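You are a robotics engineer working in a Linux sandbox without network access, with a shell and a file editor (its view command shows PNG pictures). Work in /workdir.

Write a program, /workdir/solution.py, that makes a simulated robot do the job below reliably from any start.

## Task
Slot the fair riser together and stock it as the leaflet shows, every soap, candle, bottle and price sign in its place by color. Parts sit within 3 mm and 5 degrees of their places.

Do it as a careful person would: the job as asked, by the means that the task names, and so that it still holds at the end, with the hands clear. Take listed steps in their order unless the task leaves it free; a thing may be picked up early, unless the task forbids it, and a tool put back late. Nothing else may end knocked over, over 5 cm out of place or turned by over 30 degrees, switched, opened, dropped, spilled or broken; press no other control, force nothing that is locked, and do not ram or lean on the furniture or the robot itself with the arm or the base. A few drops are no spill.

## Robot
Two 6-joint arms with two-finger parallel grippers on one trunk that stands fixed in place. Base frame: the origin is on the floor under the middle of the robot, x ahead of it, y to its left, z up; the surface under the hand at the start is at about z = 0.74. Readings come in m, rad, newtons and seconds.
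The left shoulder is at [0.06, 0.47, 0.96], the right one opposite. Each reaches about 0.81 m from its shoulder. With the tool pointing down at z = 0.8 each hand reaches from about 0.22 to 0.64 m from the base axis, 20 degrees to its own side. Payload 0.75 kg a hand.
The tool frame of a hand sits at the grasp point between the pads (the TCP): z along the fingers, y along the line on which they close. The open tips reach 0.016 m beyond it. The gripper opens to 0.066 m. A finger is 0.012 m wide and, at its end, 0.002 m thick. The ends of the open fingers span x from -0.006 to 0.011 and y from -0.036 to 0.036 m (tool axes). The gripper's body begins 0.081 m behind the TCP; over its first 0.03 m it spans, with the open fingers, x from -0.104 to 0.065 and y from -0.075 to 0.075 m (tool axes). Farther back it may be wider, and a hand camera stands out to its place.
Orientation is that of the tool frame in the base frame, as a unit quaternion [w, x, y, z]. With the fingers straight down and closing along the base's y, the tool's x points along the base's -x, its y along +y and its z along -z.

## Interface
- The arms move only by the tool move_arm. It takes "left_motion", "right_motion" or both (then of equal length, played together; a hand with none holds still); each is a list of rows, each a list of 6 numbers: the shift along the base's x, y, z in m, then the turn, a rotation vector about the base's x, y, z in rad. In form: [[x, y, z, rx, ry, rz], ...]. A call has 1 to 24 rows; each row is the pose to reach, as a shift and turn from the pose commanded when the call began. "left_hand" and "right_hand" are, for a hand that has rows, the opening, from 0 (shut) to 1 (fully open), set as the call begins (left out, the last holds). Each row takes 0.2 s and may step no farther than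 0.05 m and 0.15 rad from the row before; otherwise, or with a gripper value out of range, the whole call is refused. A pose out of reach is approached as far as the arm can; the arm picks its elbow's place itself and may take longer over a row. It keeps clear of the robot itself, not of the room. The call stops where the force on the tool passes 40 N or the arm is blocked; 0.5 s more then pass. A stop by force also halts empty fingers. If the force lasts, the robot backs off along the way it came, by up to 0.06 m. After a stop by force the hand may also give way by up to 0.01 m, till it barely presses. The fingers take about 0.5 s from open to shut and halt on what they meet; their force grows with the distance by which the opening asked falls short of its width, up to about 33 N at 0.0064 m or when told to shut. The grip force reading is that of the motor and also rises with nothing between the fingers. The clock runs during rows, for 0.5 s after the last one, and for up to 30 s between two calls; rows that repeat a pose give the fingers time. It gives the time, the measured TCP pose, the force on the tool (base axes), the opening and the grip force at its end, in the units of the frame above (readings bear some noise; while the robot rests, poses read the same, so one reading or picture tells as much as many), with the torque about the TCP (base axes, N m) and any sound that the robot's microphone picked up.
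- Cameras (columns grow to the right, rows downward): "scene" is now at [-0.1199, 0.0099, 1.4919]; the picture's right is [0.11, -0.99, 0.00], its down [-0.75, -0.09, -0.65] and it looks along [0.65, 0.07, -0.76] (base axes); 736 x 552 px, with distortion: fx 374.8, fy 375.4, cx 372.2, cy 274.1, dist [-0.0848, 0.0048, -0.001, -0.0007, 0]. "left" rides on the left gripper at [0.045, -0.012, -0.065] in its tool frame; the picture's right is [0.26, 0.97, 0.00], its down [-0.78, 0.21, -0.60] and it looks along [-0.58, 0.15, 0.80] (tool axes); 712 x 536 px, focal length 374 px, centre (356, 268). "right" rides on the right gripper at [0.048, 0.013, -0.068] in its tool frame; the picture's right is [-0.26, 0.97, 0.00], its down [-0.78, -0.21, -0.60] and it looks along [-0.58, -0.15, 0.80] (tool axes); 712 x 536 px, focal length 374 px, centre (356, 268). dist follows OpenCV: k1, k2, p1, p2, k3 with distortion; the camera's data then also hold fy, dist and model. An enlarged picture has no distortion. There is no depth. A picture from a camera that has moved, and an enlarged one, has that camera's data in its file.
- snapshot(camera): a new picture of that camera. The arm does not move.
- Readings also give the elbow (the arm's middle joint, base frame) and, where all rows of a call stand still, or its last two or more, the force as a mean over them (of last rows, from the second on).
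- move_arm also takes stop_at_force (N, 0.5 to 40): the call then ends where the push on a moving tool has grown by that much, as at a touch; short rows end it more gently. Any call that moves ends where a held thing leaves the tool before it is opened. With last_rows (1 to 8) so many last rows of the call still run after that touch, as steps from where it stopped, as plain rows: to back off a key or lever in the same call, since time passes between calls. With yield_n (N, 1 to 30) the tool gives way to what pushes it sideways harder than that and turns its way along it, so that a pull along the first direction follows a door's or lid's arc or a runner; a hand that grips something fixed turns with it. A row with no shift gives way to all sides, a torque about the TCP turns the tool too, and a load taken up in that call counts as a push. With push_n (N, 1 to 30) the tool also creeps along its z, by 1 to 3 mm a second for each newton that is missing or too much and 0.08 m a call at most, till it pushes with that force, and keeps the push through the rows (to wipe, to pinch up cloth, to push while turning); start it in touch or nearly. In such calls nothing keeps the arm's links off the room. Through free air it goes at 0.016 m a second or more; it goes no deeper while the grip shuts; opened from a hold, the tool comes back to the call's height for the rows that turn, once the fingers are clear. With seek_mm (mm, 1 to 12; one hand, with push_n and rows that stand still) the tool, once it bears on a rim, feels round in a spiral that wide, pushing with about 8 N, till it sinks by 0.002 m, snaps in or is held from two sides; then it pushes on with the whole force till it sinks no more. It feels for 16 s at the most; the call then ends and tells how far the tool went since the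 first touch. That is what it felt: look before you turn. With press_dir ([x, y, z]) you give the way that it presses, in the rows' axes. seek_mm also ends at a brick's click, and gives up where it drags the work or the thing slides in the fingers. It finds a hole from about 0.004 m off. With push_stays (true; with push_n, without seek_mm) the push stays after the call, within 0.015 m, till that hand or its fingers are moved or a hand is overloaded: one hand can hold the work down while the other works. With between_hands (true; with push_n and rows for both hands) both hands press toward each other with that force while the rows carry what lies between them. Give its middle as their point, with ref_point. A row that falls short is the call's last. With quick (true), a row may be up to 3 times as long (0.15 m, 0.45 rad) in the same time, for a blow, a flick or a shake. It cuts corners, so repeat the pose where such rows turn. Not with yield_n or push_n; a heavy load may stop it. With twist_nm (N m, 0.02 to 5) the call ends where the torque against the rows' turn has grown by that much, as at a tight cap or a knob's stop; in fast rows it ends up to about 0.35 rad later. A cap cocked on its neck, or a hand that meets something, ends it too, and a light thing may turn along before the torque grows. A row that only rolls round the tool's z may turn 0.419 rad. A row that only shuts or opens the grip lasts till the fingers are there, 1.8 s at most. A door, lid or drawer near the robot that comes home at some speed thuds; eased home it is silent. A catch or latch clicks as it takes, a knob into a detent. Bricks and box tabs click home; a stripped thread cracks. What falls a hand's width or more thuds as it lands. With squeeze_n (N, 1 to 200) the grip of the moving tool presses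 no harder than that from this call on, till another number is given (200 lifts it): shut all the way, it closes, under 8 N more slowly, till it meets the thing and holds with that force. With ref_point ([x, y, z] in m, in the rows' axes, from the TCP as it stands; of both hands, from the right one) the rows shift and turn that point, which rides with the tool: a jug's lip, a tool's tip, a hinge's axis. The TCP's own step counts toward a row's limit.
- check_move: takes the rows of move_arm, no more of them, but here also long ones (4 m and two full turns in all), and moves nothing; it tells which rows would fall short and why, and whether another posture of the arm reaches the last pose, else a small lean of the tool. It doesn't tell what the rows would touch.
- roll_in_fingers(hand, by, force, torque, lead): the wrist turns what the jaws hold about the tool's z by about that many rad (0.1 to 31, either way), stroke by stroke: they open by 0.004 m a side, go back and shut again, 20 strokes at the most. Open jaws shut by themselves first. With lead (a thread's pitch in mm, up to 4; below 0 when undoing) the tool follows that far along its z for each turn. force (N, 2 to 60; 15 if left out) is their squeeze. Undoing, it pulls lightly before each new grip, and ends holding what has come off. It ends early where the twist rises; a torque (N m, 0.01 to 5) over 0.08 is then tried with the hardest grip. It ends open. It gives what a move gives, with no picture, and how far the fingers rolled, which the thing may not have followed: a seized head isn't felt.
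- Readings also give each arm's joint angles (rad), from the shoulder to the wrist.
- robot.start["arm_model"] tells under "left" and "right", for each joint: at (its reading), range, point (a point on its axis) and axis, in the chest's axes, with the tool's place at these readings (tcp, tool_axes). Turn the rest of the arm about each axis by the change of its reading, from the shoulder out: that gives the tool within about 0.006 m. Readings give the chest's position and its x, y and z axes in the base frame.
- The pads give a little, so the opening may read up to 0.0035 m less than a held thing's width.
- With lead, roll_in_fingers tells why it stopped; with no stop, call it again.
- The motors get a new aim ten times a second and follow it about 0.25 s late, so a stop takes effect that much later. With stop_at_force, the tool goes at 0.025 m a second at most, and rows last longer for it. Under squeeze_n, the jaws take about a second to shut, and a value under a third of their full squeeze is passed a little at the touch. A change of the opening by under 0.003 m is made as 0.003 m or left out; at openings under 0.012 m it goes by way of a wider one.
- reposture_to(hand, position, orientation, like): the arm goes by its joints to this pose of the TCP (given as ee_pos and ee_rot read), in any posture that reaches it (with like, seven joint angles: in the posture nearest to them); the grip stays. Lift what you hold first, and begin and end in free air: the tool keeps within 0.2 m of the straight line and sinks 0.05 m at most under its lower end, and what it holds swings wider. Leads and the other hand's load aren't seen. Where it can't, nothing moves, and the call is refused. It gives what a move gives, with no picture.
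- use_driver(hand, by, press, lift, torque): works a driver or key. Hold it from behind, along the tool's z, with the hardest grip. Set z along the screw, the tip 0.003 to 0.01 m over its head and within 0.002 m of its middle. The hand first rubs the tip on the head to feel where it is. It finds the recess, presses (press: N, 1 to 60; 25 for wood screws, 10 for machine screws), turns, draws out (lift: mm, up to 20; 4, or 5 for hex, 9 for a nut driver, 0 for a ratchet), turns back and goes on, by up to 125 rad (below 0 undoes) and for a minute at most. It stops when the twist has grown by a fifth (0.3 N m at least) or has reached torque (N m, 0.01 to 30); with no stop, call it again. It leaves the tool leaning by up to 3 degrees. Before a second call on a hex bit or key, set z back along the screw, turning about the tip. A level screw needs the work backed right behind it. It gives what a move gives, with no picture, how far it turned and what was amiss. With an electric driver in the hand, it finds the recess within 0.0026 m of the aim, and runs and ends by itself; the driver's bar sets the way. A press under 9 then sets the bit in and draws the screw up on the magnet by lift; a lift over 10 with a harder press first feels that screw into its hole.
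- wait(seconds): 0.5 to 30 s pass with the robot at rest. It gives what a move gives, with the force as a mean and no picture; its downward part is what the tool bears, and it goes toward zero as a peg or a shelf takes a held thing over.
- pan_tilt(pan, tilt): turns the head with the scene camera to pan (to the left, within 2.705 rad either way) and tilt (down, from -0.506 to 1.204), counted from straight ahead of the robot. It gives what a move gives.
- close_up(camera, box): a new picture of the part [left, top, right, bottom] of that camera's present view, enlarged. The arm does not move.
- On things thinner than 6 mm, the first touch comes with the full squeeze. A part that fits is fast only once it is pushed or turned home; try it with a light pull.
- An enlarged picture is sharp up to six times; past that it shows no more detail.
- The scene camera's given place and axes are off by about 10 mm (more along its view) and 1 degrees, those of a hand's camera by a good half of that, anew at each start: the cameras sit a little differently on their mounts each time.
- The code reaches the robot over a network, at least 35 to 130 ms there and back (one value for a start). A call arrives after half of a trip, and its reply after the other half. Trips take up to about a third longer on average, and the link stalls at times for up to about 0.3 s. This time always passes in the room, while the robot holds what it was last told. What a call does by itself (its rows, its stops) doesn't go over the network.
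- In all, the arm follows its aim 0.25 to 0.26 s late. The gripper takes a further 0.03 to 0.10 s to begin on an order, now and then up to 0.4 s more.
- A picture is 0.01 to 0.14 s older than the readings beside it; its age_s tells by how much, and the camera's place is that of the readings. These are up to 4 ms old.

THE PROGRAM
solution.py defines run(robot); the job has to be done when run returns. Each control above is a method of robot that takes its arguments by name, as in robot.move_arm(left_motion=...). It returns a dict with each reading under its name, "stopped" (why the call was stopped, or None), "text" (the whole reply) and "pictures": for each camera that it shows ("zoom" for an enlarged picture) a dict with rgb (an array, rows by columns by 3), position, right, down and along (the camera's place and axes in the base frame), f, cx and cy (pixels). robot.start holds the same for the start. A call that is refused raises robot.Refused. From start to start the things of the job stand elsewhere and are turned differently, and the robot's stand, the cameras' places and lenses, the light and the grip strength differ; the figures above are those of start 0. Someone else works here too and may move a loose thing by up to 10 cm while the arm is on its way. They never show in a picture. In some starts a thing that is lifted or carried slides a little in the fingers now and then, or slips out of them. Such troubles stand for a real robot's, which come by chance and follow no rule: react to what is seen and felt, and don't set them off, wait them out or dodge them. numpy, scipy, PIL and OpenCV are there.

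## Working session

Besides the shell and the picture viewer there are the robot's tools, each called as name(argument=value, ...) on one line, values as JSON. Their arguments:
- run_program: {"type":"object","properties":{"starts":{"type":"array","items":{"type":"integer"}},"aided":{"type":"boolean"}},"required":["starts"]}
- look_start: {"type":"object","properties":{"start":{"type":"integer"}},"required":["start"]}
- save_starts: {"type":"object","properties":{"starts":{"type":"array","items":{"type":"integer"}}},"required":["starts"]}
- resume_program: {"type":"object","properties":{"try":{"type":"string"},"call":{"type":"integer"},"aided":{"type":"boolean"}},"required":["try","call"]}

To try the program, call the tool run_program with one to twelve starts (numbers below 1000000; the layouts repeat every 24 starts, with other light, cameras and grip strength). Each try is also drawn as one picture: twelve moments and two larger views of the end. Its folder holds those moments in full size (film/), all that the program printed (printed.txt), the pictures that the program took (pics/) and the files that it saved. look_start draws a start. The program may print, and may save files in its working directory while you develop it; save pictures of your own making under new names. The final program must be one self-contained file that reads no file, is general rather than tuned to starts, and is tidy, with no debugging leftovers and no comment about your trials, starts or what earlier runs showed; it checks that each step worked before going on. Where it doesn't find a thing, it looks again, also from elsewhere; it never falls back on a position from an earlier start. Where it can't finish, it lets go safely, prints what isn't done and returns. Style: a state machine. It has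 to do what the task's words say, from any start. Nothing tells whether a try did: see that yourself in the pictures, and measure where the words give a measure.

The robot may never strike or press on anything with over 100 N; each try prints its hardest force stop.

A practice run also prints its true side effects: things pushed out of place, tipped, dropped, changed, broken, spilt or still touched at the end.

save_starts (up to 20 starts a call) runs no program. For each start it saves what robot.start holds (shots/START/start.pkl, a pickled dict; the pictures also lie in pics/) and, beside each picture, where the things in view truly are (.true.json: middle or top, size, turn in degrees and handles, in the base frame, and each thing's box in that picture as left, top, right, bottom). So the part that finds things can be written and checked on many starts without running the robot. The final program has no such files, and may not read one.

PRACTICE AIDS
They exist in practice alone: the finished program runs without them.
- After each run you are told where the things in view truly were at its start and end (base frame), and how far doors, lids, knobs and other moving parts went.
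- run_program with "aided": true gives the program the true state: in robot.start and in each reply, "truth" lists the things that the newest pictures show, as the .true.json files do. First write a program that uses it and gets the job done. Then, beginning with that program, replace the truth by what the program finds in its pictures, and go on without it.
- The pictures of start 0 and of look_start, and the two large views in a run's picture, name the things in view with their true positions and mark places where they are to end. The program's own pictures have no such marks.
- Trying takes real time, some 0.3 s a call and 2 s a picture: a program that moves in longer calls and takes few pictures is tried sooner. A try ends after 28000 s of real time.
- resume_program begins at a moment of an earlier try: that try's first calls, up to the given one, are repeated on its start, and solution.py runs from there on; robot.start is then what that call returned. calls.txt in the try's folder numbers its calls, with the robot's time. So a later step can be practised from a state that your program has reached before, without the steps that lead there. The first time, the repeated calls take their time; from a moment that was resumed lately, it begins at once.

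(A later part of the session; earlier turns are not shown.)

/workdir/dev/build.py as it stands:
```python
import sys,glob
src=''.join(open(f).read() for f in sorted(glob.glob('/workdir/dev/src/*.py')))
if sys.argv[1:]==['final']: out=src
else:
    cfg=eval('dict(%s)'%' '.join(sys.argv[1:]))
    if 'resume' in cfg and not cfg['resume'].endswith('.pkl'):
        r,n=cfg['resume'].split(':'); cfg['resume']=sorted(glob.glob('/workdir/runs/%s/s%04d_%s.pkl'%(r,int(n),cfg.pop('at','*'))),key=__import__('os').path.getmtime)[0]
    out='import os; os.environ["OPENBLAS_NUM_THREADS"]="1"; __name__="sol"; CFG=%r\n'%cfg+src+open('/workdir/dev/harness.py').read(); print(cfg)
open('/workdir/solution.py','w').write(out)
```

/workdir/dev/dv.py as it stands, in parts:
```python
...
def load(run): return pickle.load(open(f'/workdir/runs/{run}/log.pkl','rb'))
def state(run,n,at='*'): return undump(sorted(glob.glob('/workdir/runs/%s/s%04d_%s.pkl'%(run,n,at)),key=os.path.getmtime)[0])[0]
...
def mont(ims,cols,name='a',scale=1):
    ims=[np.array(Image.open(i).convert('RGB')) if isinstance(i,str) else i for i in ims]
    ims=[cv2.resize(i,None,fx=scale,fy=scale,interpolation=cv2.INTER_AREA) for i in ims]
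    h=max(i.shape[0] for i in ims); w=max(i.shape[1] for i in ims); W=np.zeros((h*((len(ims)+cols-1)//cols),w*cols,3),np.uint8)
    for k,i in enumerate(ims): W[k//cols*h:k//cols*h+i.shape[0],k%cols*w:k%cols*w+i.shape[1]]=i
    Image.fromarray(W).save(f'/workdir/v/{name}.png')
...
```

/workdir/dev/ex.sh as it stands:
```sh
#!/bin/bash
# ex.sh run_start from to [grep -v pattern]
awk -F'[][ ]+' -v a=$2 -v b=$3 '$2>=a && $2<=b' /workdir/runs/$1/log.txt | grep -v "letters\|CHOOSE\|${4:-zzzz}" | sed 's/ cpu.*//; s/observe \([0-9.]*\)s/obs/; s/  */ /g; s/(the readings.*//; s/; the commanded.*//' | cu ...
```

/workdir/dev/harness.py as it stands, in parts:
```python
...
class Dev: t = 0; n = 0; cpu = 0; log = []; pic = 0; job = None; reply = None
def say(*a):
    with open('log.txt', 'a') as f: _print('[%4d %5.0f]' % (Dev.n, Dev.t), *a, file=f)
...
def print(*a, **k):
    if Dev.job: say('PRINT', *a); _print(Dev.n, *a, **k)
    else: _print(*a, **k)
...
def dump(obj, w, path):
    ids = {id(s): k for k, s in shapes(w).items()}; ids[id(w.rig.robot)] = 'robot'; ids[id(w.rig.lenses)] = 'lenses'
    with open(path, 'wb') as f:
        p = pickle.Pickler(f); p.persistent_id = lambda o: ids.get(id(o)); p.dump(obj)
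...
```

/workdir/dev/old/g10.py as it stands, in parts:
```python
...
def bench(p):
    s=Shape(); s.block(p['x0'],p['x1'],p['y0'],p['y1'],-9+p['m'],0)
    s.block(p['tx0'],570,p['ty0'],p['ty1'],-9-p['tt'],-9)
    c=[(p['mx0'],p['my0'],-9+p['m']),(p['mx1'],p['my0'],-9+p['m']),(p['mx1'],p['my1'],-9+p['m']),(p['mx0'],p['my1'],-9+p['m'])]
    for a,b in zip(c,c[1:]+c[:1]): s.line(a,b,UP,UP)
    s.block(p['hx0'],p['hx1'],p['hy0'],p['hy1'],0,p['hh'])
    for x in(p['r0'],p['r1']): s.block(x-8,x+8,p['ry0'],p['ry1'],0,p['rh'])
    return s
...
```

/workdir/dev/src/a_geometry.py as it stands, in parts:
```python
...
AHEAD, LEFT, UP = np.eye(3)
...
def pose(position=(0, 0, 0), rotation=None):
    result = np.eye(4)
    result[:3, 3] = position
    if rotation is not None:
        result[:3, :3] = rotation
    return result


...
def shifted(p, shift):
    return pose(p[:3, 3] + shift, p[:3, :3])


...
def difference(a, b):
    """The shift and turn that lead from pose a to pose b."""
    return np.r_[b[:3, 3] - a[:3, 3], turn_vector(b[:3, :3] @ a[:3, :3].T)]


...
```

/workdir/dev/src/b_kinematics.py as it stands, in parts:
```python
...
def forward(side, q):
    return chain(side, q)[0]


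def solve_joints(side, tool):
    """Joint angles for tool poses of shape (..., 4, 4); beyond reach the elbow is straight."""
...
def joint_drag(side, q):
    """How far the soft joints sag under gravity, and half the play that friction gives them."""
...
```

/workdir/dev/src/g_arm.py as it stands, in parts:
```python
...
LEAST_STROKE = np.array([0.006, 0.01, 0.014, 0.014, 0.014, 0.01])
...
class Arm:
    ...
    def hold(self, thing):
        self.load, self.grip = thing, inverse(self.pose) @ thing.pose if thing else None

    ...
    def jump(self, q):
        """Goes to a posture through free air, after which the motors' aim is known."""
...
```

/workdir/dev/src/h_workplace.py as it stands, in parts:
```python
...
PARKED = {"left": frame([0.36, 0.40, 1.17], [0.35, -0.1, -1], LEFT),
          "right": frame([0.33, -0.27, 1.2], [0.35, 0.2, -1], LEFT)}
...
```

```bash
cd /workdir/dev; cat > t9.py <<'E'
from dv import *
o=pickle.load(open('/workdir/runs/%s/exp.pkl'%sys.argv[1],'rb'))
for k,v in o.items():
    T=[pose(x[1],Rotation.from_quat(np.roll(x[2],-1)).as_matrix()) for x in v]
    p=(np.array([difference(T[0],t) for t in T])-np.cumsum([x[0][-1] for x in v],0))*1e3
    if k.endswith('two'): p=p[1::2]
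    p=p[1:]
    if len(p)<3: continue
    d=np.diff(p,axis=0); print('%-6s'%k,'sd',p.std(0),'diff/√2',d.std(0)/2**.5,'lag1',np.array([np.corrcoef(d[1:,i],d[:-1,i])[0,1] for i in range(6)]).round(1))
E
python t9.py 022_start6 2>/dev/null
```

```text
ud14   sd [0.46 0.54 1.57 2.7  2.16 0.65] diff/√2 [0.33 0.37 1.11 1.55 1.65 0.49] lag1 [-0.1 -0.3 -0.3 -0.2 -0.2 -0.1]
S0     sd [1.63 1.43 1.84 2.6  1.99 1.4 ] diff/√2 [1.36 1.2  1.34 2.66 1.81 1.01] lag1 [-0.2 -0.4 -0.3 -0.6 -0.3 -0.3]
S.02   sd [1.26 1.11 1.61 2.02 1.9  1.37] diff/√2 [1.26 0.86 1.21 2.51 2.12 1.32] lag1 [-0.5 -0.3 -0.5 -0.8 -0.6 -0.4]
S.3    sd [1.15 1.42 1.69 1.95 1.72 1.4 ] diff/√2 [1.07 1.1  1.48 2.12 1.96 1.1 ] lag1 [-0.3 -0.2 -0.4 -0.6 -0.5 -0.3]
S2     sd [1.15 1.62 1.45 1.81 1.6  1.21] diff/√2 [1.   1.11 1.11 1.83 1.66 1.01] lag1 [-0.3 -0.3 -0.3 -0.5 -0.5 -0.2]
Srot   sd [1.41 1.53 1.49 1.96 2.12 1.49] diff/√2 [0.73 1.12 1.12 2.04 2.24 1.27] lag1 [-0.2 -0.2 -0.1 -0.5 -0.6 -0.5]
Sslow  sd [0.47 0.51 0.85 2.07 2.26 1.75] diff/√2 [0.48 0.6  0.88 2.27 2.36 1.62] lag1 [-0.4 -0.6 -0.6 -0.6 -0.4 -0.4]
Stwo   sd [1.34 0.8  1.57 2.25 2.01 1.49] diff/√2 [1.09 0.6  1.23 2.57 1.73 0.95] lag1 [-0.3 -0.2 -0.4 -0.6 -0.4 -0.1]
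Shalf  sd [1.   0.88 1.76 2.53 2.94 1.44] diff/√2 [0.83 0.66 1.97 2.1  2.75 1.33] lag1 [-0.4 -0.3 -0.7 -0.3 -0.5 -0.4]
Slong  sd [1.16 1.14 1.24 2.02 2.31 0.94] diff/√2 [0.99 1.   1.27 2.26 2.05 1.04] lag1 [-0.3 -0.2 -0.7 -0.7 -0.4 -0.5]
Sone   sd [1.4  1.21 0.98 1.85 1.49 1.64] diff/√2 [1.12 0.85 1.06 1.83 1.71 1.27] lag1 [-0.2 -0.2 -0.5 -0.5 -0.6 -0.1]
x      sd [0.76 0.38 0.91 1.12 1.63 0.32] diff/√2 [0.35 0.28 0.42 0.63 0.75 0.22] lag1 [-0.1 -0.4 -0.2 -0.2 -0.1  0.6]
-x     sd [0.64 0.5  3.34 4.94 5.84 0.46] diff/√2 [0.36 0.29 0.58 0.97 1.17 0.21] lag1 [ 0.1 -0.3  0.2  0.   0.1 -0.1]
```

```bash
cd /workdir/dev; cat > x3.py <<'E'
arm=job.rig.arms[0]; Dev.job=job
P=forward('left',np.array([0.75,0.55,1.57,0.04,1.07,-0.77])); P[2,3]=0.98
job.rig.arms[1].jump(solve_joints('right',PARKED['right']))
arm.jump(solve_joints('left',P))
R=job.rig.robot; out={}; rn=np.random.default_rng(0)
def rec(k,rows,**o):
    r=R.move_arm(left_motion=[list(map(float,x)) for x in rows],**o); out.setdefault(k,[]).append((np.array(rows),r['left_ee_pos'],r['left_ee_rot'],r['left_joint angles'],r['time'],r['left_contact_force'])); return r
Z=np.zeros(6); U=np.array([0,0,1,0,0,0.])*1e-3; X=np.array([1,0,0,0,0,0.])*1e-3; Y=np.array([0,1,0,0,0,0.])*1e-3
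q=solve_joints('left',P); st=q-solve_joints('left',shifted(P,UP*0.014)); top=q-np.sign(st+0.002)*np.maximum(abs(st),LEAST_STROKE)
sag,play=joint_drag('left',q); top=top-2*play*np.sign(q-top)
S=difference(P,forward('left',top)); say(S*1e3)
def prof(k,sh,n=30):
    for i in range(n): rec(k,[S*s for s in sh])
L=lambda a,b,n: list(np.linspace(a,b,n+1)[1:])
prof('n3',[1,1]+L(1,0,3)+[0])
prof('n6',[1,1]+L(1,0,6)+[0])
prof('n10',[1,1]+L(1,0,10)+[0])
prof('n20',[1,1]+L(1,0,20)+[0])
prof('up4n18',L(0,1,4)+L(1,0,18)+[0])
prof('geo',[1,1]+[.75**i-.75**14 for i in range(1,15)]+[0])
prof('quad',[1,1]+[(1-i/14)**2 for i in range(1,15)]+[0])
prof('f+s',[1,1,.7,.4]+L(.4,0,12)+[0])
for i in range(30): rec('ud14',[U*30,U*30]+[U*30*s for s in L(1,0,1)]+[Z])
for i in range(30): rec('ud14s',[U*30,U*30]+[U*30*s for s in L(1,0,18)]+[Z])
pickle.dump(out,open('exp.pkl','wb')); name=None
E
python build.py "code='/workdir/dev/x3.py'"
```

```text
{'code': '/workdir/dev/x3.py'}
```

run_program(starts=[4])

```text
start 4: the program ran to its end; ended at 1073 s after 302 calls; force stops 0; side effects: none; picture: runs/023_start4/film.png
truly, at the start (base frame, m): riser base middle [0.5, 0.096, 0.756], turned -90.0 degrees; stepped side middle [0.468, -0.164, 0.861], turned 0.0 degrees; stepped side middle [0.468, -0.201, 0.861], turned 0.0 degrees; front rail middle [0.465, -0.094, 0.762], turned 0.0 degrees; header sign middle [0.465, -0.128, 0.777], turned 0.0 degrees; soap shelf middle [0.465, 0.394, 0.755], turned 0.0 degrees; pink guest soap middle [0.325, 0.011, 0.77], turned -90.0 degrees; green guest soap middle [0.325, 0.181, 0.77], turned -90.0 degrees; purple guest soap middle [0.279, 0.106, 0.766], turned 3.0 degrees; pink price sign middle [0.349, -0.259, 0.771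], turned -90.0 degrees; candle shelf middle [0.465, 0.482, 0.755], turned 0.0 degrees; yellow travel candle middle [0.462, -0.343, 0.766], turned -110.0 degrees; red travel candle middle [0.532, -0.393, 0.757], turned -12.0 degrees; teal travel candle middle [0.383, -0.358, 0.762], turned 175.0 degrees; yellow price sign middle [0.313, -0.259, 0.771], turned -90.0 degrees; bottle shelf middle [0.465, 0.306, 0.755], turned 0.0 degrees
truly, at the end (base frame, m): riser base middle [0.5, 0.096, 0.756], turned -90.0 degrees; stepped side middle [0.468, -0.164, 0.861], turned 0.0 degrees; stepped side middle [0.468, -0.201, 0.861], turned 0.0 degrees; front rail middle [0.465, -0.094, 0.762], turned 0.0 degrees; header sign middle [0.465, -0.128, 0.777], turned 0.0 degrees; soap shelf middle [0.465, 0.394, 0.755], turned 0.0 degrees; pink guest soap middle [0.325, 0.011, 0.77], turned -90.0 degrees; green guest soap middle [0.325, 0.181, 0.77], turned -90.0 degrees; purple guest soap middle [0.279, 0.106, 0.766], turned 3.0 degrees; pink price sign middle [0.349, -0.259, 0.771], turned -90.0 degrees; candle shelf middle [0.465, 0.482, 0.755], turned 0.0 degrees; yellow travel candle middle [0.462, -0.343, 0.766], turned -110.0 degrees; red travel candle middle [0.532, -0.393, 0.757], turned -12.0 degrees; teal travel candle middle [0.383, -0.358, 0.762], turned 175.0 degrees; yellow price sign middle [0.313, -0.259, 0.771], turned -90.0 degrees; bottle shelf middle [0.465, 0.306, 0.755], turned 0.0 degrees
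seated 0
```

```bash
cd /workdir/dev; head -1 ../runs/023_start4/log.txt; python t9.py 023_start4 2>/dev/null
```

```text
[   2     3] [  5.6    6.06  31.41 -12.38 -38.1   -7.15]
n3     sd [0.85 0.76 0.91 2.03 2.37 2.05] diff/√2 [0.87 0.75 0.82 2.01 2.42 1.71] lag1 [-0.4 -0.4 -0.1 -0.5 -0.5 -0.2]
n6     sd [0.61 0.59 0.7  1.94 2.12 2.11] diff/√2 [0.6  0.63 0.63 2.22 2.45 1.6 ] lag1 [-0.4 -0.5 -0.3 -0.5 -0.7 -0.1]
n10    sd [0.35 0.56 0.63 1.83 1.78 2.37] diff/√2 [0.4  0.54 0.64 1.43 1.84 2.31] lag1 [-0.7 -0.4 -0.6 -0.2 -0.5 -0.4]
n20    sd [0.46 0.51 0.75 2.6  2.37 1.98] diff/√2 [0.49 0.45 0.7  2.59 2.18 1.95] lag1 [-0.5 -0.5 -0.3 -0.4 -0.6 -0.3]
up4n18 sd [0.5  0.49 1.09 2.09 2.66 1.88] diff/√2 [0.44 0.54 1.   2.12 2.95 1.72] lag1 [-0.3 -0.6 -0.3 -0.4 -0.6 -0.4]
geo    sd [0.47 0.48 0.66 2.36 1.4  1.56] diff/√2 [0.51 0.5  0.74 2.47 1.44 1.42] lag1 [-0.5 -0.4 -0.6 -0.6 -0.4 -0.4]
quad   sd [0.43 0.46 0.57 2.22 1.36 2.3 ] diff/√2 [0.38 0.42 0.55 2.15 1.41 2.36] lag1 [-0.3 -0.3 -0.5 -0.6 -0.6 -0.5]
f+s    sd [0.53 0.41 1.01 2.58 2.57 2.07] diff/√2 [0.62 0.4  0.99 2.58 2.65 1.64] lag1 [-0.6 -0.5 -0.5 -0.3 -0.5 -0.2]
ud14   sd [1.09 0.93 2.44 2.83 3.03 2.43] diff/√2 [0.71 0.66 1.7  2.41 2.58 1.37] lag1 [-0.2 -0.1 -0.3 -0.3 -0.3 -0.3]
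ud14s  sd [0.4  0.36 1.12 1.44 1.54 0.57] diff/√2 [0.41 0.38 1.04 1.53 1.64 0.46] lag1 [-0.7 -0.6 -0.7 -0.7 -0.7 -0.1]
```

```bash
cd /workdir/dev; ./ex.sh 020_start11 170 192; echo; ./ex.sh 020_start2 660 680; echo; ./ex.sh 020_start9 405 425; grep -n "fingers have missed" ../runs/020_start*/log.txt | cut -c1-120
```

```text
[ 171 233] obs q0.78 S:0.85/1275 key 0.85/403 l:0.85/700 key 0.95/311 candle shelf(0.1 0.4 0.1 |-0.0 0.1 0.0) left side(0.1 0.1 -0.0 |-0.2 -0.0 0.0) right side(0.1 0.2 0.
[ 171 233] to seat (0.0 -0.1 0.1 |-0.0 0.1 0.0) misfit 0.11
[ 171 233] REVIEW candle shelf left 
[ 172 237] move l 1 (-0.3 -0.3 -1.4 |-0.0 -0.1 -0.2) F [9.2, -1.5, 6.1] w 65.9
[ 175 237] obs q0.75 S:0.85/1129 
[ 175 237] PLAN bottle shelf left 
[ 175 237] pick left cost 8.7 at [-85. 0. 10.] z [ 0. 0. -1.] y [0. 1. 0.] 0.3s
[ 175 237] APPROACH bottle shelf left at [-85. 0. 10.] z [ 0. 0. -1.] y [0. 1. 0.]
[ 176 243] move l 3 (0.5 -0.4 2.1 |-0.3 0.1 0.3) F [1.2, -2.0, 5.2] w 65.9
[ 178 244] obs q0.67 l:0.86/489 key 0.95/339 bottle shelf(-0.0 -0.1 -0.0 |-0.0 0.1 -0.0) left(0.0 0.2 -0.2 |-0.0 -0.1 0.1)
[ 178 244] GRASP bottle shelf left 
[ 179 246] move l 3 (-0.9 1.2 -0.5 |0.2 0.3 0.0) F [0.8, 0.2, 5.0] w 65.9
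[ 180 247] TEXT ['stops so far: 1, the hardest at 42 N', 'stopped in row 3 (left hand): the force on the tool passed its limit at 42 N 
[ 180 247] PRINT grasp: the left arm stopped: stopped in row 3 (left hand): the force on the tool passed its limit at 42 N 
[ 180 247] RECOVER bottle shelf left 
[ 181 249] TEXT ['stops so far: 1, the hardest at 42 N']
[ 182 250] TEXT ['stops so far: 1, the hardest at 42 N']
[ 182 250] move l 5 (3.2 -1.8 1.5 |-0.3 -0.9 -0.6) F [-0.5, 0.3, -8.0] w 65.9
[ 182 250] REVIEW bottle shelf left 
[ 183 253] TEXT ['stops so far: 1, the hardest at 42 N']
[ 183 253] move l 1 (5.4 -2.0 1.6 |-0.3 -0.6 -0.6) F [1.7, -0.8, -5.2] w 65.9
[ 184 254] TEXT ['stops so far: 1, the hardest at 42 N']
[ 187 254] obs q0.73 S:0.73/1129 
[ 187 254] seek bosh 0.85 MOVED 50
[ 187 254] LOCATE bottle shelf left 
[ 188 258] TEXT ['stops so far: 1, the hardest at 42 N']
[ 188 258] move l 1 (0.1 -0.4 1.8 |-0.2 -0.2 -0.0) F [1.8, -0.1, 4.6] w 65.9
[ 189 258] obs q0.75 l:0.82/316 left(-1.0 0.5 -0.1 |0.1 0.1 0.0)
[ 189 258] seek bosh 0.87
[ 189 258] obs q0.82 l:0.88/586 key 0.96/271 bottle shelf(-0.0 0.0 -0.0 |0.1 0.0 0.0)
[ 189 258] PLAN bottle shelf left 
[ 189 258] pick left cost 3.9 at [ 0. 0. 10.] z [ 0. 0. -1.] y [0. 1. 0.] 0.0s
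[ 189 258] APPROACH bottle shelf left at [ 0. 0. 10.] z [ 0. 0. -1.] y [0. 1. 0.]
[ 190 261] TEXT ['stops so far: 1, the hardest at 42 N']
[ 190 261] move l 1 (0.2 0.3 0.3 |-0.1 0.1 -0.1) F [1.8, -0.8, 4.2] w 65.9
[ 191 263] TEXT ['stops so far: 1, the hardest at 42 N']
[ 192 263] obs q0.69 l:0.92/323 key 0.95/290 bottle shelf(0.0 -0.1 0.2 |-0.2 -0.2 0.0) left(1.2 0.4 0.9 |0.0 -0.2 0.0)
[ 192 263] GRASP bottle shelf left 

[ 661 925] obs q0.75 S:0.87/762 
[ 661 925] PLAN blue sign left 
[ 661 925] pick left cost 13.2 at [-13. 0. 32.] z [ 0.87 0. -0.5 ] y [0. 1. 0.] 0.4s
[ 661 925] APPROACH blue sign left at [-13. 0. 32.] z [ 0.87 0. -0.5 ] y [0. 1. 0.]
[ 663 934] move l 3 (0.8 0.6 -2.7 |0.2 -0.0 0.1) F [-2.8, 1.6, 4.1] w 27.1
[ 665 935] obs q0.62 l:0.62/207 key 0.72/34 blue sign(-0.0 -0.0 0.5 |0.0 -0.0 2.3) left(1.1 1.3 0.6 |0.2 0.1 0.3)
[ 665 935] GRASP blue sign left 
[ 666 938] move l 3 (-1.4 0.1 -1.1 |-0.0 0.1 -0.1) F [-9.7, 11.8, 5.9] w 18.8
[ 667 940] move l 2 (-0.8 0.6 -1.2 |-0.0 -0.0 0.2) F [-7.5, 12.6, 4.9] w 18.8
[ 669 942] TEXT ['stops so far: 1, the hardest at 40 N', 'stopped in row 4 (left hand): the force on the tool passed its limit at 40 N 
[ 669 942] PRINT grasp: the left arm stopped: stopped in row 4 (left hand): the force on the tool passed its limit at 40 N 
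[ 669 942] RECOVER blue sign left 
[ 670 944] TEXT ['stops so far: 1, the hardest at 40 N']
[ 670 944] move l 2 (1.8 -2.4 7.9 |-0.4 -0.0 -0.2) F [1.6, -1.9, -8.1] w 4.0
[ 671 944] TEXT ['stops so far: 1, the hardest at 40 N']
[ 671 944] INSPECT blue sign left 
[ 673 944] obs q0.67 S:0.78/174 key 0.90/46 l:0.68/134 key 0.65/48 blue sign(0.8 -4.4 0.6 |-8.0 -0.3 0.9) left(0.6 -2.0 0.4 |1.4 -0.5 0.3)
[ 673 944] ROUTE blue sign left 
[ 673 944] HAND_OVER blue sign left 
[ 674 951] TEXT ['stops so far: 1, the hardest at 40 N']
[ 675 955] TEXT ['stops so far: 1, the hardest at 40 N']
[ 675 955] move l 7 (0.3 -0.3 0.1 |-0.1 0.0 0.0) F [0.8, -0.7, 4.5] w 4.0
[ 675 955] APPROACH blue sign right at [13. 0. 8.] z [0. 0. 1.] y [ 0. -1. 0.]
[ 676 958] TEXT ['stops so far: 1, the hardest at 40 N']
[ 677 962] TEXT ['stops so far: 1, the hardest at 40 N']
[ 677 962] move r 1 (0.8 -0.0 -0.0 |0.1 -0.1 -0.2) F [2.7, 1.2, 3.5] w 51.5
[ 678 963] TEXT ['stops so far: 1, the hardest at 40 N']
[ 679 963] obs q0.74 r:0.76/281 key 0.87/49 blue sign(1.1 0.2 0.2 |-0.0 -0.2 0.1) left(0.9 0.1 0.0 |-0.1 -0.1 0.1) right(1.9 -0.7 1.4 |-0.0 -0.2 -0.3)
[ 679 963] GRASP blue sign right 
[ 680 965] TEXT ['stops so far: 1, the hardest at 40 N']
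[ 680 965] move r 3 (-0.4 -0.3 0.2 |0.0 -0.1 0.4) F [-8.1, -5.8, 4.3] w 19.5

[ 405 548] TEXT ["right hand out of reach, approached as far as the arm can: row 1 (row 1: the arm would meet the robot's body; short by 0.011 m and 0.0 rad)"]
[ 405 548] nudge -11.7 (-0.1 0.3 -1.3 |0.0 -0.0 -0.0) F [-1.0, -6.4, 4.0]
[ 407 550] TEXT ["right hand out of reach, approached as far as the arm can: row 1 (row 1: the arm would meet the robot's body; short by 0.013 m and 0.0 rad)"]
[ 407 550] move r 5 (44.1 15.5 -26.5 |-0.4 0.2 -0.1) F [1.9, 9.2, -9.5] w 42.7
[ 407 550] REVIEW orange bottle right 
[ 409 561] move r 3 (44.8 16.0 -28.1 |-0.4 -0.1 -0.2) F [0.6, 1.4, -5.3] w 42.7
[ 412 561] obs q0.75 S:0.83/964 
[ 412 561] seek orbo 0.33 MOVED 61 yesi 0.38 LY MOVED 46 pisi 0.54 MOVED 7
[ 412 561] PLAN yellow candle right 
[ 412 561] pick right cost 5.4 at [ 0. 0. 17.] z [-0. 0. -1.] y [-0. -1. 0.] 0.4s
[ 412 561] APPROACH yellow candle right at [ 0. 0. 17.] z [-0. 0. -1.] y [-0. -1. 0.]
[ 414 570] move r 7 (36.1 20.3 -15.9 |-0.2 0.3 0.3) F [13.2, 7.7, -6.1] w 42.7
[ 416 571] obs q0.54 r:0.70/329 key 0.77/235 yellow candle(-0.2 0.9 0.7 |-0.0 0.1 0.7) right(-18.2 -17.3 -6.2 |-0.8 1.4 0.3)
[ 416 571] GRASP yellow candle right 
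[ 417 575] move r 4 (43.3 24.3 -0.5 |1.2 -2.4 -0.0) F [-11.1, -6.8, 23.3] w 57.8
[ 418 578] move r 5 (48.3 34.8 0.1 |2.8 -4.0 0.2) F [14.6, 9.5, 7.0] w 58.0
[ 419 579] TEXT ['stops so far: 1, the hardest at 40 N', 'stopped in row 1 (right hand): the force on the tool passed its limit at 40 N 
[ 419 579] PRINT grasp: the right arm stopped: stopped in row 1 (right hand): the force on the tool passed its limit at 40 N 
[ 419 579] RECOVER yellow candle right 
[ 420 580] TEXT ['stops so far: 1, the hardest at 40 N']
[ 421 581] TEXT ['stops so far: 1, the hardest at 40 N']
[ 421 581] move r 5 (-0.0 10.4 16.0 |0.9 -2.8 0.4) F [0.7, -0.2, -8.1] w 29.3
[ 421 581] REVIEW yellow candle right 
[ 422 586] TEXT ['stops so far: 1, the hardest at 40 N']
[ 422 586] move r 5 (-1.3 3.7 11.0 |-0.4 -2.2 -0.4) F [1.0, 2.4, -4.9] w 29.3
[ 423 587] TEXT ['stops so far: 1, the hardest at 40 N']
../runs/020_start4/log.txt:167:[ 120   155] PRINT grasp: the fingers have missed the soap shelf
../runs/020_start5/log.txt:1132:[ 750   938] PRINT grasp: the fingers have missed the blue bottle
```

```bash
cd /workdir; echo 'def run(robot):
    print([(t["name"], t.get("middle")) for t in robot.snapshot(camera="scene")["truth"] if "bottle shelf" in t["name"]])' > solution.py; sed -n 176,183p runs/020_start11/calls.txt | cut -c1-200; dev/ex.sh 020_start4 108 128
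```

```text
176 243.0 s move_arm
177 244.2 s move_arm
178 244.4 s close_up
179 246.0 s move_arm
180 247.4 s move_arm
181 248.6 s move_arm
182 250.3 s move_arm
183 252.9 s move_arm
[ 108 142] move r 5 (2.6 3.6 3.4 |0.0 -0.3 -0.2) F [13.8, 18.5, -4.3] w 15.5
[ 110 142] obs q0.72 S:0.83/289 key 0.80/41 r:0.76/292 key 0.72/150 right side(1.1 0.4 0.5 |0.1 -0.5 0.0)
[ 110 142] to seat (1.1 0.3 0.5 |0.1 -0.5 0.0) misfit 1.06
[ 110 142] REVIEW right side right 
[ 111 146] move r 1 (2.3 -0.7 4.9 |0.3 -0.4 0.3) F [7.0, 6.4, 7.6] w 15.5
[ 114 146] obs q0.75 S:0.88/1006 
[ 114 146] PLAN soap shelf right 
[ 114 146] pick left cost 3.1 at [ 0. 0. 10.] z [ 0. 0. -1.] y [0. 1. 0.] 0.0s
[ 114 146] APPROACH soap shelf left at [ 0. 0. 10.] z [ 0. 0. -1.] y [0. 1. 0.]
[ 115 149] move l 1 (-0.7 0.7 -0.5 |0.0 -0.1 0.2) F [-2.1, 0.0, 3.3] w 35.2
[ 117 151] obs q0.90 l:0.91/625 key 0.91/275 soap shelf(0.0 0.0 -0.2 |0.0 -0.1 0.0) left(1.1 0.4 0.4 |-0.1 -0.1 0.0)
[ 117 151] GRASP soap shelf left 
[ 118 152] move l 3 (1.1 -0.4 2.4 |-0.2 -0.2 0.1) F [2.5, -0.2, 4.4] w 66.0
[ 119 153] move l 2 (2.6 -0.6 8.6 |-0.2 -0.6 -1.0) F [-6.7, 2.4, 20.8] w 65.7
[ 120 155] PRINT grasp: the fingers have missed the soap shelf
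[ 120 155] RECOVER soap shelf left 
[ 122 158] move l 5 (0.8 -0.4 -2.1 |0.0 0.1 0.2) F [1.0, 0.0, -6.4] w 25.3
[ 122 158] REVIEW soap shelf left 
[ 123 160] move l 1 (3.5 -2.6 -2.7 |0.2 0.5 -0.0) F [1.3, -0.3, -4.3] w 25.3
[ 126 160] obs q0.75 S:0.75/1007 
[ 126 160] seek sosh 0.91 MOVED 33
[ 126 160] LOCATE soap shelf left 
[ 127 164] move l 1 (0.3 1.0 -0.9 |-0.5 -0.0 0.2) F [1.2, -0.6, 4.3] w 25.3
```

resume_program(try="020_start11", call=179, aided=true)

```text
start 11: the program ran to its end; ended at 246 s after 1 calls; force stops 0; side effects: none; picture: runs/024_start11/film.png
truly, at the start (base frame, m): riser base middle [0.456, 0.18, 0.756], turned -91.0 degrees; stepped side middle [0.423, -0.08, 0.861], turned -1.0 degrees; stepped side middle [0.422, -0.117, 0.861], turned -1.0 degrees; front rail middle [0.42, -0.01, 0.762], turned -1.0 degrees; header sign middle [0.42, -0.044, 0.777], turned -1.0 degrees; soap shelf middle [0.424, 0.478, 0.755], turned -1.0 degrees; pink guest soap middle [0.261, 0.13, 0.77], turned -164.0 degrees; green guest soap middle [0.259, 0.302, 0.77], turned -178.0 degrees; purple guest soap middle [0.282, 0.182, 0.77], turned -91.0 degrees; pink price sign middle [0.303, -0.174, 0.771], turned -91.0 degrees; candle shelf middle [0.432, 0.589, 0.755], turned 14.0 degrees; yellow travel candle middle [0.44, -0.233, 0.766], turned -91.0 degrees; red travel candle middle [0.555, -0.258, 0.766], turned 24.0 degrees; teal travel candle middle [0.301, -0.347, 0.757], turned 31.0 degrees; yellow price sign middle [0.267, -0.173, 0.771], turned -91.0 degrees; bottle shelf middle [0.424, 0.39, 0.755], turned -1.0 degrees
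truly, at the end (base frame, m): riser base middle [0.456, 0.18, 0.756], turned -91.0 degrees; stepped side middle [0.456, 0.044, 0.865], turned 0.0 degrees; stepped side middle [0.459, 0.316, 0.865], turned -1.0 degrees; front rail middle [0.42, -0.01, 0.762], turned -1.0 degrees; header sign middle [0.42, -0.044, 0.777], turned -1.0 degrees; soap shelf middle [0.394, 0.18, 0.801], turned -90.0 degrees; pink guest soap middle [0.261, 0.13, 0.77], turned -164.0 degrees; green guest soap middle [0.259, 0.302, 0.77], turned -178.0 degrees; purple guest soap middle [0.282, 0.182, 0.77], turned -91.0 degrees; pink price sign middle [0.303, -0.174, 0.771], turned -91.0 degrees; candle shelf middle [0.458, 0.18, 0.837], turned -90.0 degrees; yellow travel candle middle [0.44, -0.233, 0.766], turned -91.0 degrees; red travel candle middle [0.555, -0.258, 0.766], turned 24.0 degrees; teal travel candle middle [0.301, -0.347, 0.757], turned 31.0 degrees; yellow price sign middle [0.267, -0.173, 0.771], turned -91.0 degrees; bottle shelf middle [0.419, 0.44, 0.755], turned 13.0 degrees
[('bottle shelf', None)]
```

```bash
cd /workdir/dev; W=200 ./ex.sh 020_start9 372 405 "TEXT ..stops"
```

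```text
[ 372 462] obs q0.59 r:0.63/289 key 0.59/73 orange bottle(13.2 -4.0 -16.1 |0.6 -0.5 -9.5) right(-0.5 -0.3 0.3 |-0.0 0.1 0.3)
[ 372 462] PLAN orange bottle right 
[ 372 462] pick right cost 4.8 at [-0. -0. 24.] z [0.22 0.13 0.97] y [ 0.5 -0.87 0. ] 0.5s
[ 372 462] APPROACH orange bottle right at [-0. -0. 24.] z [0.22 0.13 0.97] y [ 0.5 -0.87 0. ]
[ 373 465] move r 1 (-1.1 1.1 -0.8 |-0.3 -0.0 0.2) F [0.2, 0.1, 4.4] w 50.5
[ 375 466] obs q0.61 r:0.61/132 key 0.61/80 orange bottle(0.9 0.7 -1.1 |-0.8 1.1 1.6)
[ 375 466] GRASP orange bottle right 
[ 376 468] move r 3 (-0.3 -0.2 -1.1 |-0.1 0.4 -0.2) F [-11.7, -9.0, 3.1] w 50.5
[ 377 470] move r 2 (0.4 0.1 1.0 |0.1 0.1 0.3) F [-12.1, -9.8, 3.5] w 50.5
[ 379 472] move r 3 (-0.9 -0.9 -4.7 |-0.1 0.2 0.1) F [0.9, 1.2, -8.2] w 34.7
[ 379 472] ROUTE orange bottle right 
[ 379 472] HAND_OVER orange bottle right 
[ 380 477] move r 3 (2.3 -1.4 -5.6 |-0.5 0.0 -0.6) F [12.2, 12.0, -7.1] w 34.7
[ 380 477] APPROACH orange bottle left at [-0. -0. 33.] z [-0.13 0.22 -0.97] y [-0.87 -0.5 0. ]
[ 382 483] move l 3 (-1.2 1.2 -0.2 |0.6 0.0 0.1) F [2.2, -0.4, 4.8] w 42.5
[ 384 484] obs q0.55 l:0.55/206 key 0.55/154 orange bottle(13.1 11.1 4.2 |0.1 -0.4 -0.7) left(-6.7 -10.0 -6.2 |-0.2 0.1 -0.5) right(12.8 9.7 5.1 |0.5 -0.4 -0.6)
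[ 384 484] APPROACH orange bottle left at [-0. -0. 33.] z [-0.13 0.22 -0.97] y [-0.87 -0.5 0. ]
[ 385 487] move l 3 (0.3 0.1 -0.0 |0.1 0.3 0.5) F [-10.0, 1.9, 3.4] w 50.5
[ 387 488] obs q0.51 l:0.53/198 key 0.51/131 orange bottle(5.6 6.8 2.9 |-0.2 -0.3 -0.6) left(-1.0 1.2 -1.8 |-0.4 0.1 0.3) right(5.6 6.0 3.2 |0.1 -0.3 -0.4)
[ 387 488] APPROACH orange bottle left at [-0. -0. 33.] z [-0.13 0.22 -0.97] y [-0.87 -0.5 0. ]
[ 388 491] move l 1 (0.8 0.3 -0.3 |0.1 0.1 -0.0) F [-10.1, 1.0, 3.4] w 50.5
[ 390 492] observe FAILED
[ 390 492] PRINT approach: the orange bottle is not where it was
[ 390 492] RECOVER orange bottle left 
[ 392 500] move l 3 (-0.4 -1.5 -0.8 |-0.0 0.9 -0.1) F [0.4, -0.3, -6.7] w 50.5
[ 392 500] INSPECT orange bottle right 
[ 394 500] observe FAILED
[ 395 512] move r 1 (-0.8 -0.9 -0.9 |-0.4 0.4 -0.1) F [3.9, 5.6, -4.7] w 34.7
[ 395 512] PRINT inspect: the orange bottle is not seen in the hand
[ 395 512] RECOVER orange bottle right 
[ 395 512] INSPECT orange bottle right 
[ 397 512] observe FAILED
[ 398 522] move r 1 (0.2 0.5 -0.1 |0.1 -0.1 -0.1) F [9.7, 11.3, 1.8] w 34.7
[ 398 522] PRINT inspect: the orange bottle is not seen in the hand
[ 398 522] RECOVER orange bottle right 
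[ 398 522] INSPECT orange bottle right 
[ 400 522] observe FAILED
[ 401 536] move r 1 (0.5 0.1 0.5 |-0.1 -0.5 -0.2) F [8.0, 9.5, -0.2] w 34.7
[ 401 536] PRINT inspect: the orange bottle is not seen in the hand
[ 401 536] RECOVER orange bottle right 
[ 401 536] INSPECT orange bottle right 
[ 401 536] PUT_AWAY orange bottle right 
[ 403 546] move r 3 (0.2 -0.9 -0.1 |-0.2 0.4 -0.2) F [0.4, 1.7, 3.2] w 34.7
[ 404 547] move r 2 (0.6 -2.1 -0.3 |-0.3 0.1 -0.1) F [-1.0, -7.1, 5.0] w 34.7
[ 405 548] TEXT ["right hand out of reach, approached as far as the arm can: row 1 (row 1: the arm would meet the robot's body; short by 0.011 m and 0.0 rad)"]
[ 405 548] nudge -11.7 (-0.1 0.3 -1.3 |0.0 -0.0 -0.0) F [-1.0, -6.4, 4.0]
```

```bash
cd /workdir/dev; W=200 ./ex.sh 020_start9 360 372 "TEXT ..stops\|move"; python -c "
from dv import *
d='/workdir/runs/020_start9/'
mont([d+'o0372_obs.jpg',d+'o0375_obs.jpg',d+'o0384_obs.jpg',d+'o0387_obs.jpg'],2,scale=0.8)"
```

```text
[ 361 449] obs q0.69 S:0.85/748 key 0.84/10 l:0.78/458 key 0.68/131 white bottle(0.3 0.4 0.1 |0.1 -0.3 -0.0)
[ 361 449] to seat (0.2 0.4 0.9 |0.1 -0.3 0.1) misfit 0.39
[ 361 449] RELEASE white bottle left 
[ 365 452] obs q0.75 S:0.87/791 key 0.94/32 l:0.79/484 key 0.74/114 white bottle(0.2 0.3 0.2 |0.1 -0.4 0.0)
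[ 365 452] to seat (0.3 0.4 0.2 |0.1 -0.4 -0.0) misfit 0.37
[ 365 452] REVIEW white bottle left 
[ 369 455] obs q0.75 S:0.83/967 
[ 369 455] PLAN orange bottle left 
[ 369 455] pick right cost 4.8 at [-0. -0. 33.] z [0.25 0.07 0.97] y [ 0.26 -0.97 0. ] 0.3s
[ 369 455] APPROACH orange bottle right at [-0. -0. 33.] z [0.25 0.07 0.97] y [ 0.26 -0.97 0. ]
[ 372 462] obs q0.59 r:0.63/289 key 0.59/73 orange bottle(13.2 -4.0 -16.1 |0.6 -0.5 -9.5) right(-0.5 -0.3 0.3 |-0.0 0.1 0.3)
[ 372 462] PLAN orange bottle right 
[ 372 462] pick right cost 4.8 at [-0. -0. 24.] z [0.22 0.13 0.97] y [ 0.5 -0.87 0. ] 0.5s
[ 372 462] APPROACH orange bottle right at [-0. -0. 24.] z [0.22 0.13 0.97] y [ 0.5 -0.87 0. ]
```

View /workdir/v/a.png

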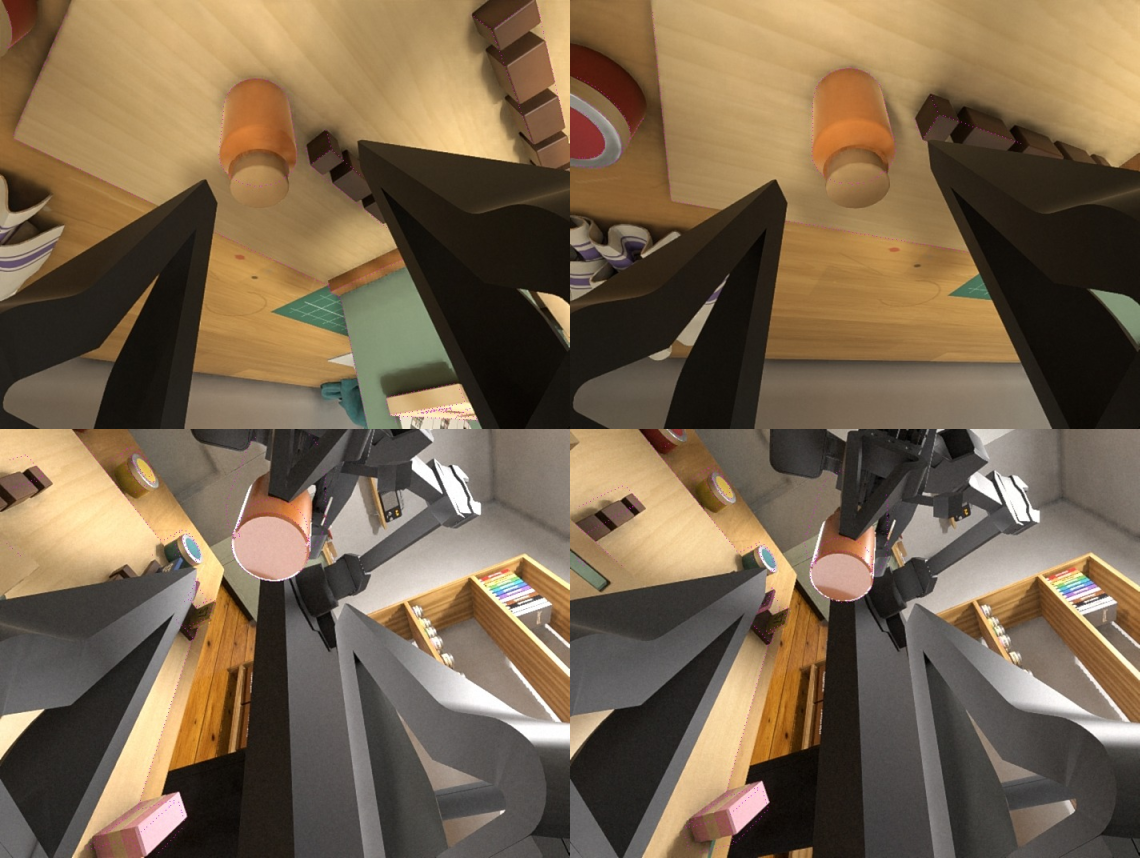

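```bash
cd /workdir/dev; grep -c "out of reach" ../runs/020_start*/log.txt | tr '\n' ' '; grep -h "out of reach" ../runs/020_start*/log.txt | cut -c1-220 | head; grep -h "TEXT" ../runs/020_start*/log.txt | sed 's/.*TEXT//; s/[0-9.]\+/N/g' | cut -c1-140 | sort | uniq -c | sort -rn | head -20; grep "PRINT" ../runs/020_start1/log.txt | cut -c1-130; python -c "
from dv import *
j=state('020_start9',407,'review'); a=j.rig.arms[1]; print(a.pose,a.q)
j=state('020_start9',401,'put_away');print(j.workplace.bench.pose)"
```

```text
../runs/020_start1/log.txt:0 ../runs/020_start10/log.txt:0 ../runs/020_start11/log.txt:0 ../runs/020_start13/log.txt:0 ../runs/020_start14/log.txt:0 ../runs/020_start2/log.txt:0 ../runs/020_start3/log.txt:0 ../runs/020_start4/log.txt:0 ../runs/020_start5/log.txt:0 ../runs/020_start6/log.txt:1 ../runs/020_start8/log.txt:0 ../runs/020_start9/log.txt:2 [ 970  1232] TEXT ["left hand out of reach, approached as far as the arm can: row 2 (row 2: the arm would meet the robot's body; short by 0.009 m and 0.0 rad)"]
[ 405   548] TEXT ["right hand out of reach, approached as far as the arm can: row 1 (row 1: the arm would meet the robot's body; short by 0.011 m and 0.0 rad)"]
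[ 407   550] TEXT ["right hand out of reach, approached as far as the arm can: row 1 (row 1: the arm would meet the robot's body; short by 0.013 m and 0.0 rad)"]
    782  ['stops so far: N, the hardest at N N']
      4  ['stopped in row N (left hand): the held thing left the tool; the commanded pose is now the measured one']
      2  ['stops so far: N, the hardest at N N', 'stopped in row N (left hand): the force on the tool passed its limit at N N (the readings are from
      2  ["right hand out of reach, approached as far as the arm can: row N (row N: the arm would meet the robot's body; short by N m and N rad)"]
      1  ['stops so far: N, the hardest at N N', 'stopped in row N (right hand): the force on the tool passed its limit at N N (the readings are fro
      1  ['stopped in row N (right hand): the held thing left the tool; the commanded pose is now the measured one']
      1  ["left hand out of reach, approached as far as the arm can: row N (row N: the arm would meet the robot's body; short by N m and N rad)"]
[ 173   225] PRINT plan: no way to pick up the bottle shelf
[ 178   230] PRINT plan: no way to pick up the bottle shelf
[ 184   236] PRINT plan: no way to pick up the bottle shelf
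[ 190   242] PRINT plan: no way to pick up the bottle shelf
[ 434   536] PRINT align: the rail is not seen in the hand
[ 444   552] PRINT align: the rail is not seen in the hand
[ 454   564] PRINT align: the rail is not seen in the hand
[ 464   580] PRINT align: the rail is not seen in the hand
[ 474   596] PRINT align: the rail is not seen in the hand
[ 484   612] PRINT align: the rail is not seen in the hand
[ 494   628] PRINT align: the rail is not seen in the hand
[[ 0.17  0.55  0.82  0.36]
 [ 0.74 -0.62  0.27 -0.03]
 [ 0.66  0.56 -0.51  0.8 ]
 [ 0.    0.    0.    1.  ]] [ 1.33  0.66  2.   -1.84  0.81 -1.23]
[[ 1.   -0.01 -0.    0.52]
 [ 0.01  1.   -0.    0.26]
 [ 0.    0.    1.    0.75]
 [ 0.    0.    0.    1.  ]]
```

```bash
cd /workdir/dev; W=200 ./ex.sh 020_start6 962 974 "TEXT ..stops";  W=220 ./ex.sh 020_start1 424 446 "TEXT ..stops"; python -c "
from dv import *
d='/workdir/runs/020_start1/'
mont([d+'o0430_obs.jpg',d+'o0434_obs.jpg'],1,scale=0.8)"; ls ../runs/020_start1/o04[23]*
```

```text
[ 962 1224] move l 1 (0.5 1.3 -1.6 |0.1 0.0 0.1) F [0.4, -0.1, -5.6] w 52.9
[ 965 1224] obs q0.75 S:0.83/864 
[ 965 1224] PLAN green soap left 
[ 965 1224] pick left cost 1.2 at [-9. 0. 30.] z [ 0.26 -0. -0.97] y [-0. -1. 0.] 0.1s
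[ 965 1224] APPROACH green soap left at [-9. 0. 30.] z [ 0.26 -0. -0.97] y [-0. -1. 0.]
[ 966 1228] move l 1 (1.4 -0.2 0.9 |-0.2 -0.1 0.1) F [0.3, -1.8, 4.4] w 52.9
[ 968 1230] obs q0.80 l:0.85/112 key 0.86/69 green soap(-0.2 0.3 0.2 |-0.0 0.0 -1.1) left(-0.1 0.2 -0.8 |0.1 0.0 -0.1)
[ 968 1230] GRASP green soap left 
[ 969 1231] move l 3 (0.8 -1.7 0.1 |0.1 -0.2 -0.1) F [1.3, -2.4, 5.1] w 33.8
[ 970 1232] TEXT ["left hand out of reach, approached as far as the arm can: row 2 (row 2: the arm would meet the robot's body; short by 0.009 m and 0.0 rad)"]
[ 970 1232] move l 2 (1.0 -3.4 9.0 |0.1 -0.2 -0.0) F [0.1, -2.6, 3.9] w 33.8
[ 972 1235] move l 3 (0.4 -1.1 2.6 |0.1 0.2 -0.1) F [0.1, 0.1, -7.8] w 19.0
[ 972 1235] ROUTE green soap left 
[ 972 1235] BRING green soap left 
[ 974 1242] move l 5 (0.6 0.1 0.9 |0.3 0.3 0.1) F [-7.5, 8.0, 1.3] w 18.9
[ 424 518] move r 2 (0.8 -0.3 -0.7 |-0.1 0.1 -0.2) F [-7.2, -10.0, 4.2] w 20.0
[ 426 520] move r 4 (0.1 -0.3 -1.6 |0.0 -0.0 0.0) F [1.4, 2.3, -8.0] w 4.9
[ 426 520] ROUTE rail right 
[ 426 520] BRING rail right 
[ 428 528] move r 7 (0.8 -0.8 -0.8 |-0.1 -0.0 0.0) F [-14.0, -15.7, 1.8] w 4.9
[ 430 528] obs q0.60 S:0.83/788 key 0.83/106 r:0.74/264 key 0.52/30 rail(0.9 -1.2 -1.0 |0.0 -0.3 0.0) left side(0.4 0.1 -0.0 |-0.1 0.0 -0.1) right side(0.0 -0.5 0.0 |0.3 -0.0 0.1) right(0.9 -0.7 -1.0 |-0.2 0.1 -0.0)
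[ 430 528] to seat (-10.6 -1.9 48.1 |-0.1 -0.3 0.1) misfit 10.82
[ 430 528] ALIGN rail right 
[ 431 534] move r 3 (-0.8 0.7 0.2 |-0.3 -0.4 -0.2) F [1.7, 1.9, 4.3] w 4.9
[ 431 534] settle 0.82
[ 432 536] move r 3 (-0.5 -0.4 -1.1 |-0.0 0.1 -0.2) F [3.7, 4.7, 2.3] w 4.9
[ 432 536] settle 0.85
[ 434 536] observe FAILED
[ 434 536] PRINT align: the rail is not seen in the hand
[ 434 536] RECOVER rail right 
[ 435 541] move r 4 (-1.0 -0.8 -2.2 |0.0 0.1 0.1) F [2.6, 3.5, -7.0] w 4.9
[ 435 541] INSPECT rail right 
[ 437 541] obs q0.77 S:0.85/567 key 0.90/44 r:0.79/284 key 0.78/28 rail(-0.1 0.0 0.3 |-0.1 0.3 0.0)
[ 437 541] to seat (-1.6 -1.2 65.1 |-0.1 0.5 -0.2) misfit 2.00
[ 437 541] ROUTE rail right 
[ 437 541] BRING rail right 
[ 438 543] move r 3 (2.1 -1.5 0.3 |0.1 0.1 0.1) F [1.7, 2.5, 3.2] w 4.9
[ 440 543] obs q0.61 S:0.83/767 key 0.86/106 r:0.77/240 key 0.54/29 rail(-0.1 0.4 -0.1 |0.3 0.1 0.1)
[ 440 543] to seat (-10.4 -1.1 50.3 |0.3 0.2 0.2) misfit 10.84
[ 440 543] ALIGN rail right 
[ 441 550] move r 3 (-1.5 0.4 0.8 |-0.0 -0.1 0.2) F [1.8, 1.9, 4.2] w 4.9
[ 441 550] settle 2.19
[ 442 552] move r 3 (0.1 0.0 -0.2 |0.1 -0.2 -0.1) F [0.4, -0.7, 3.4] w 4.9
[ 442 552] settle 0.70
[ 444 552] observe FAILED
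[ 444 552] PRINT align: the rail is not seen in the hand
[ 444 552] RECOVER rail right 
[ 445 557] move r 4 (-1.0 -0.5 -2.8 |-0.1 0.3 -0.0) F [2.6, 3.0, -7.6] w 4.9
[ 445 557] INSPECT rail right 
../runs/020_start1/o0422_obs.jpg
../runs/020_start1/o0430_obs.jpg
../runs/020_start1/o0434_obs.jpg
../runs/020_start1/o0437_obs.jpg
```

```bash
cd /workdir/dev; python -c "
from dv import *
d='/workdir/runs/020_start1/'
mont([d+'o0434_obs.jpg'],1,scale=1)
j=state('020_start6',972,'route'); a=j.rig.arms[0]; print(a.pose,a.q)
j=state('020_start6',968,'grasp'); print(j.thing.pose@j.hold.tools[0])"
```

```text
[[ 0.13  0.99  0.04  0.26]
 [ 0.96 -0.14  0.26  0.1 ]
 [ 0.26 -0.   -0.96  0.82]
 [ 0.    0.    0.    1.  ]] [ 1.21  0.52  1.68 -0.16  1.16 -0.41]
[[ 0.13  0.99  0.04  0.25]
 [ 0.96 -0.14  0.26  0.1 ]
 [ 0.26  0.   -0.97  0.78]
 [ 0.    0.    0.    1.  ]]
```

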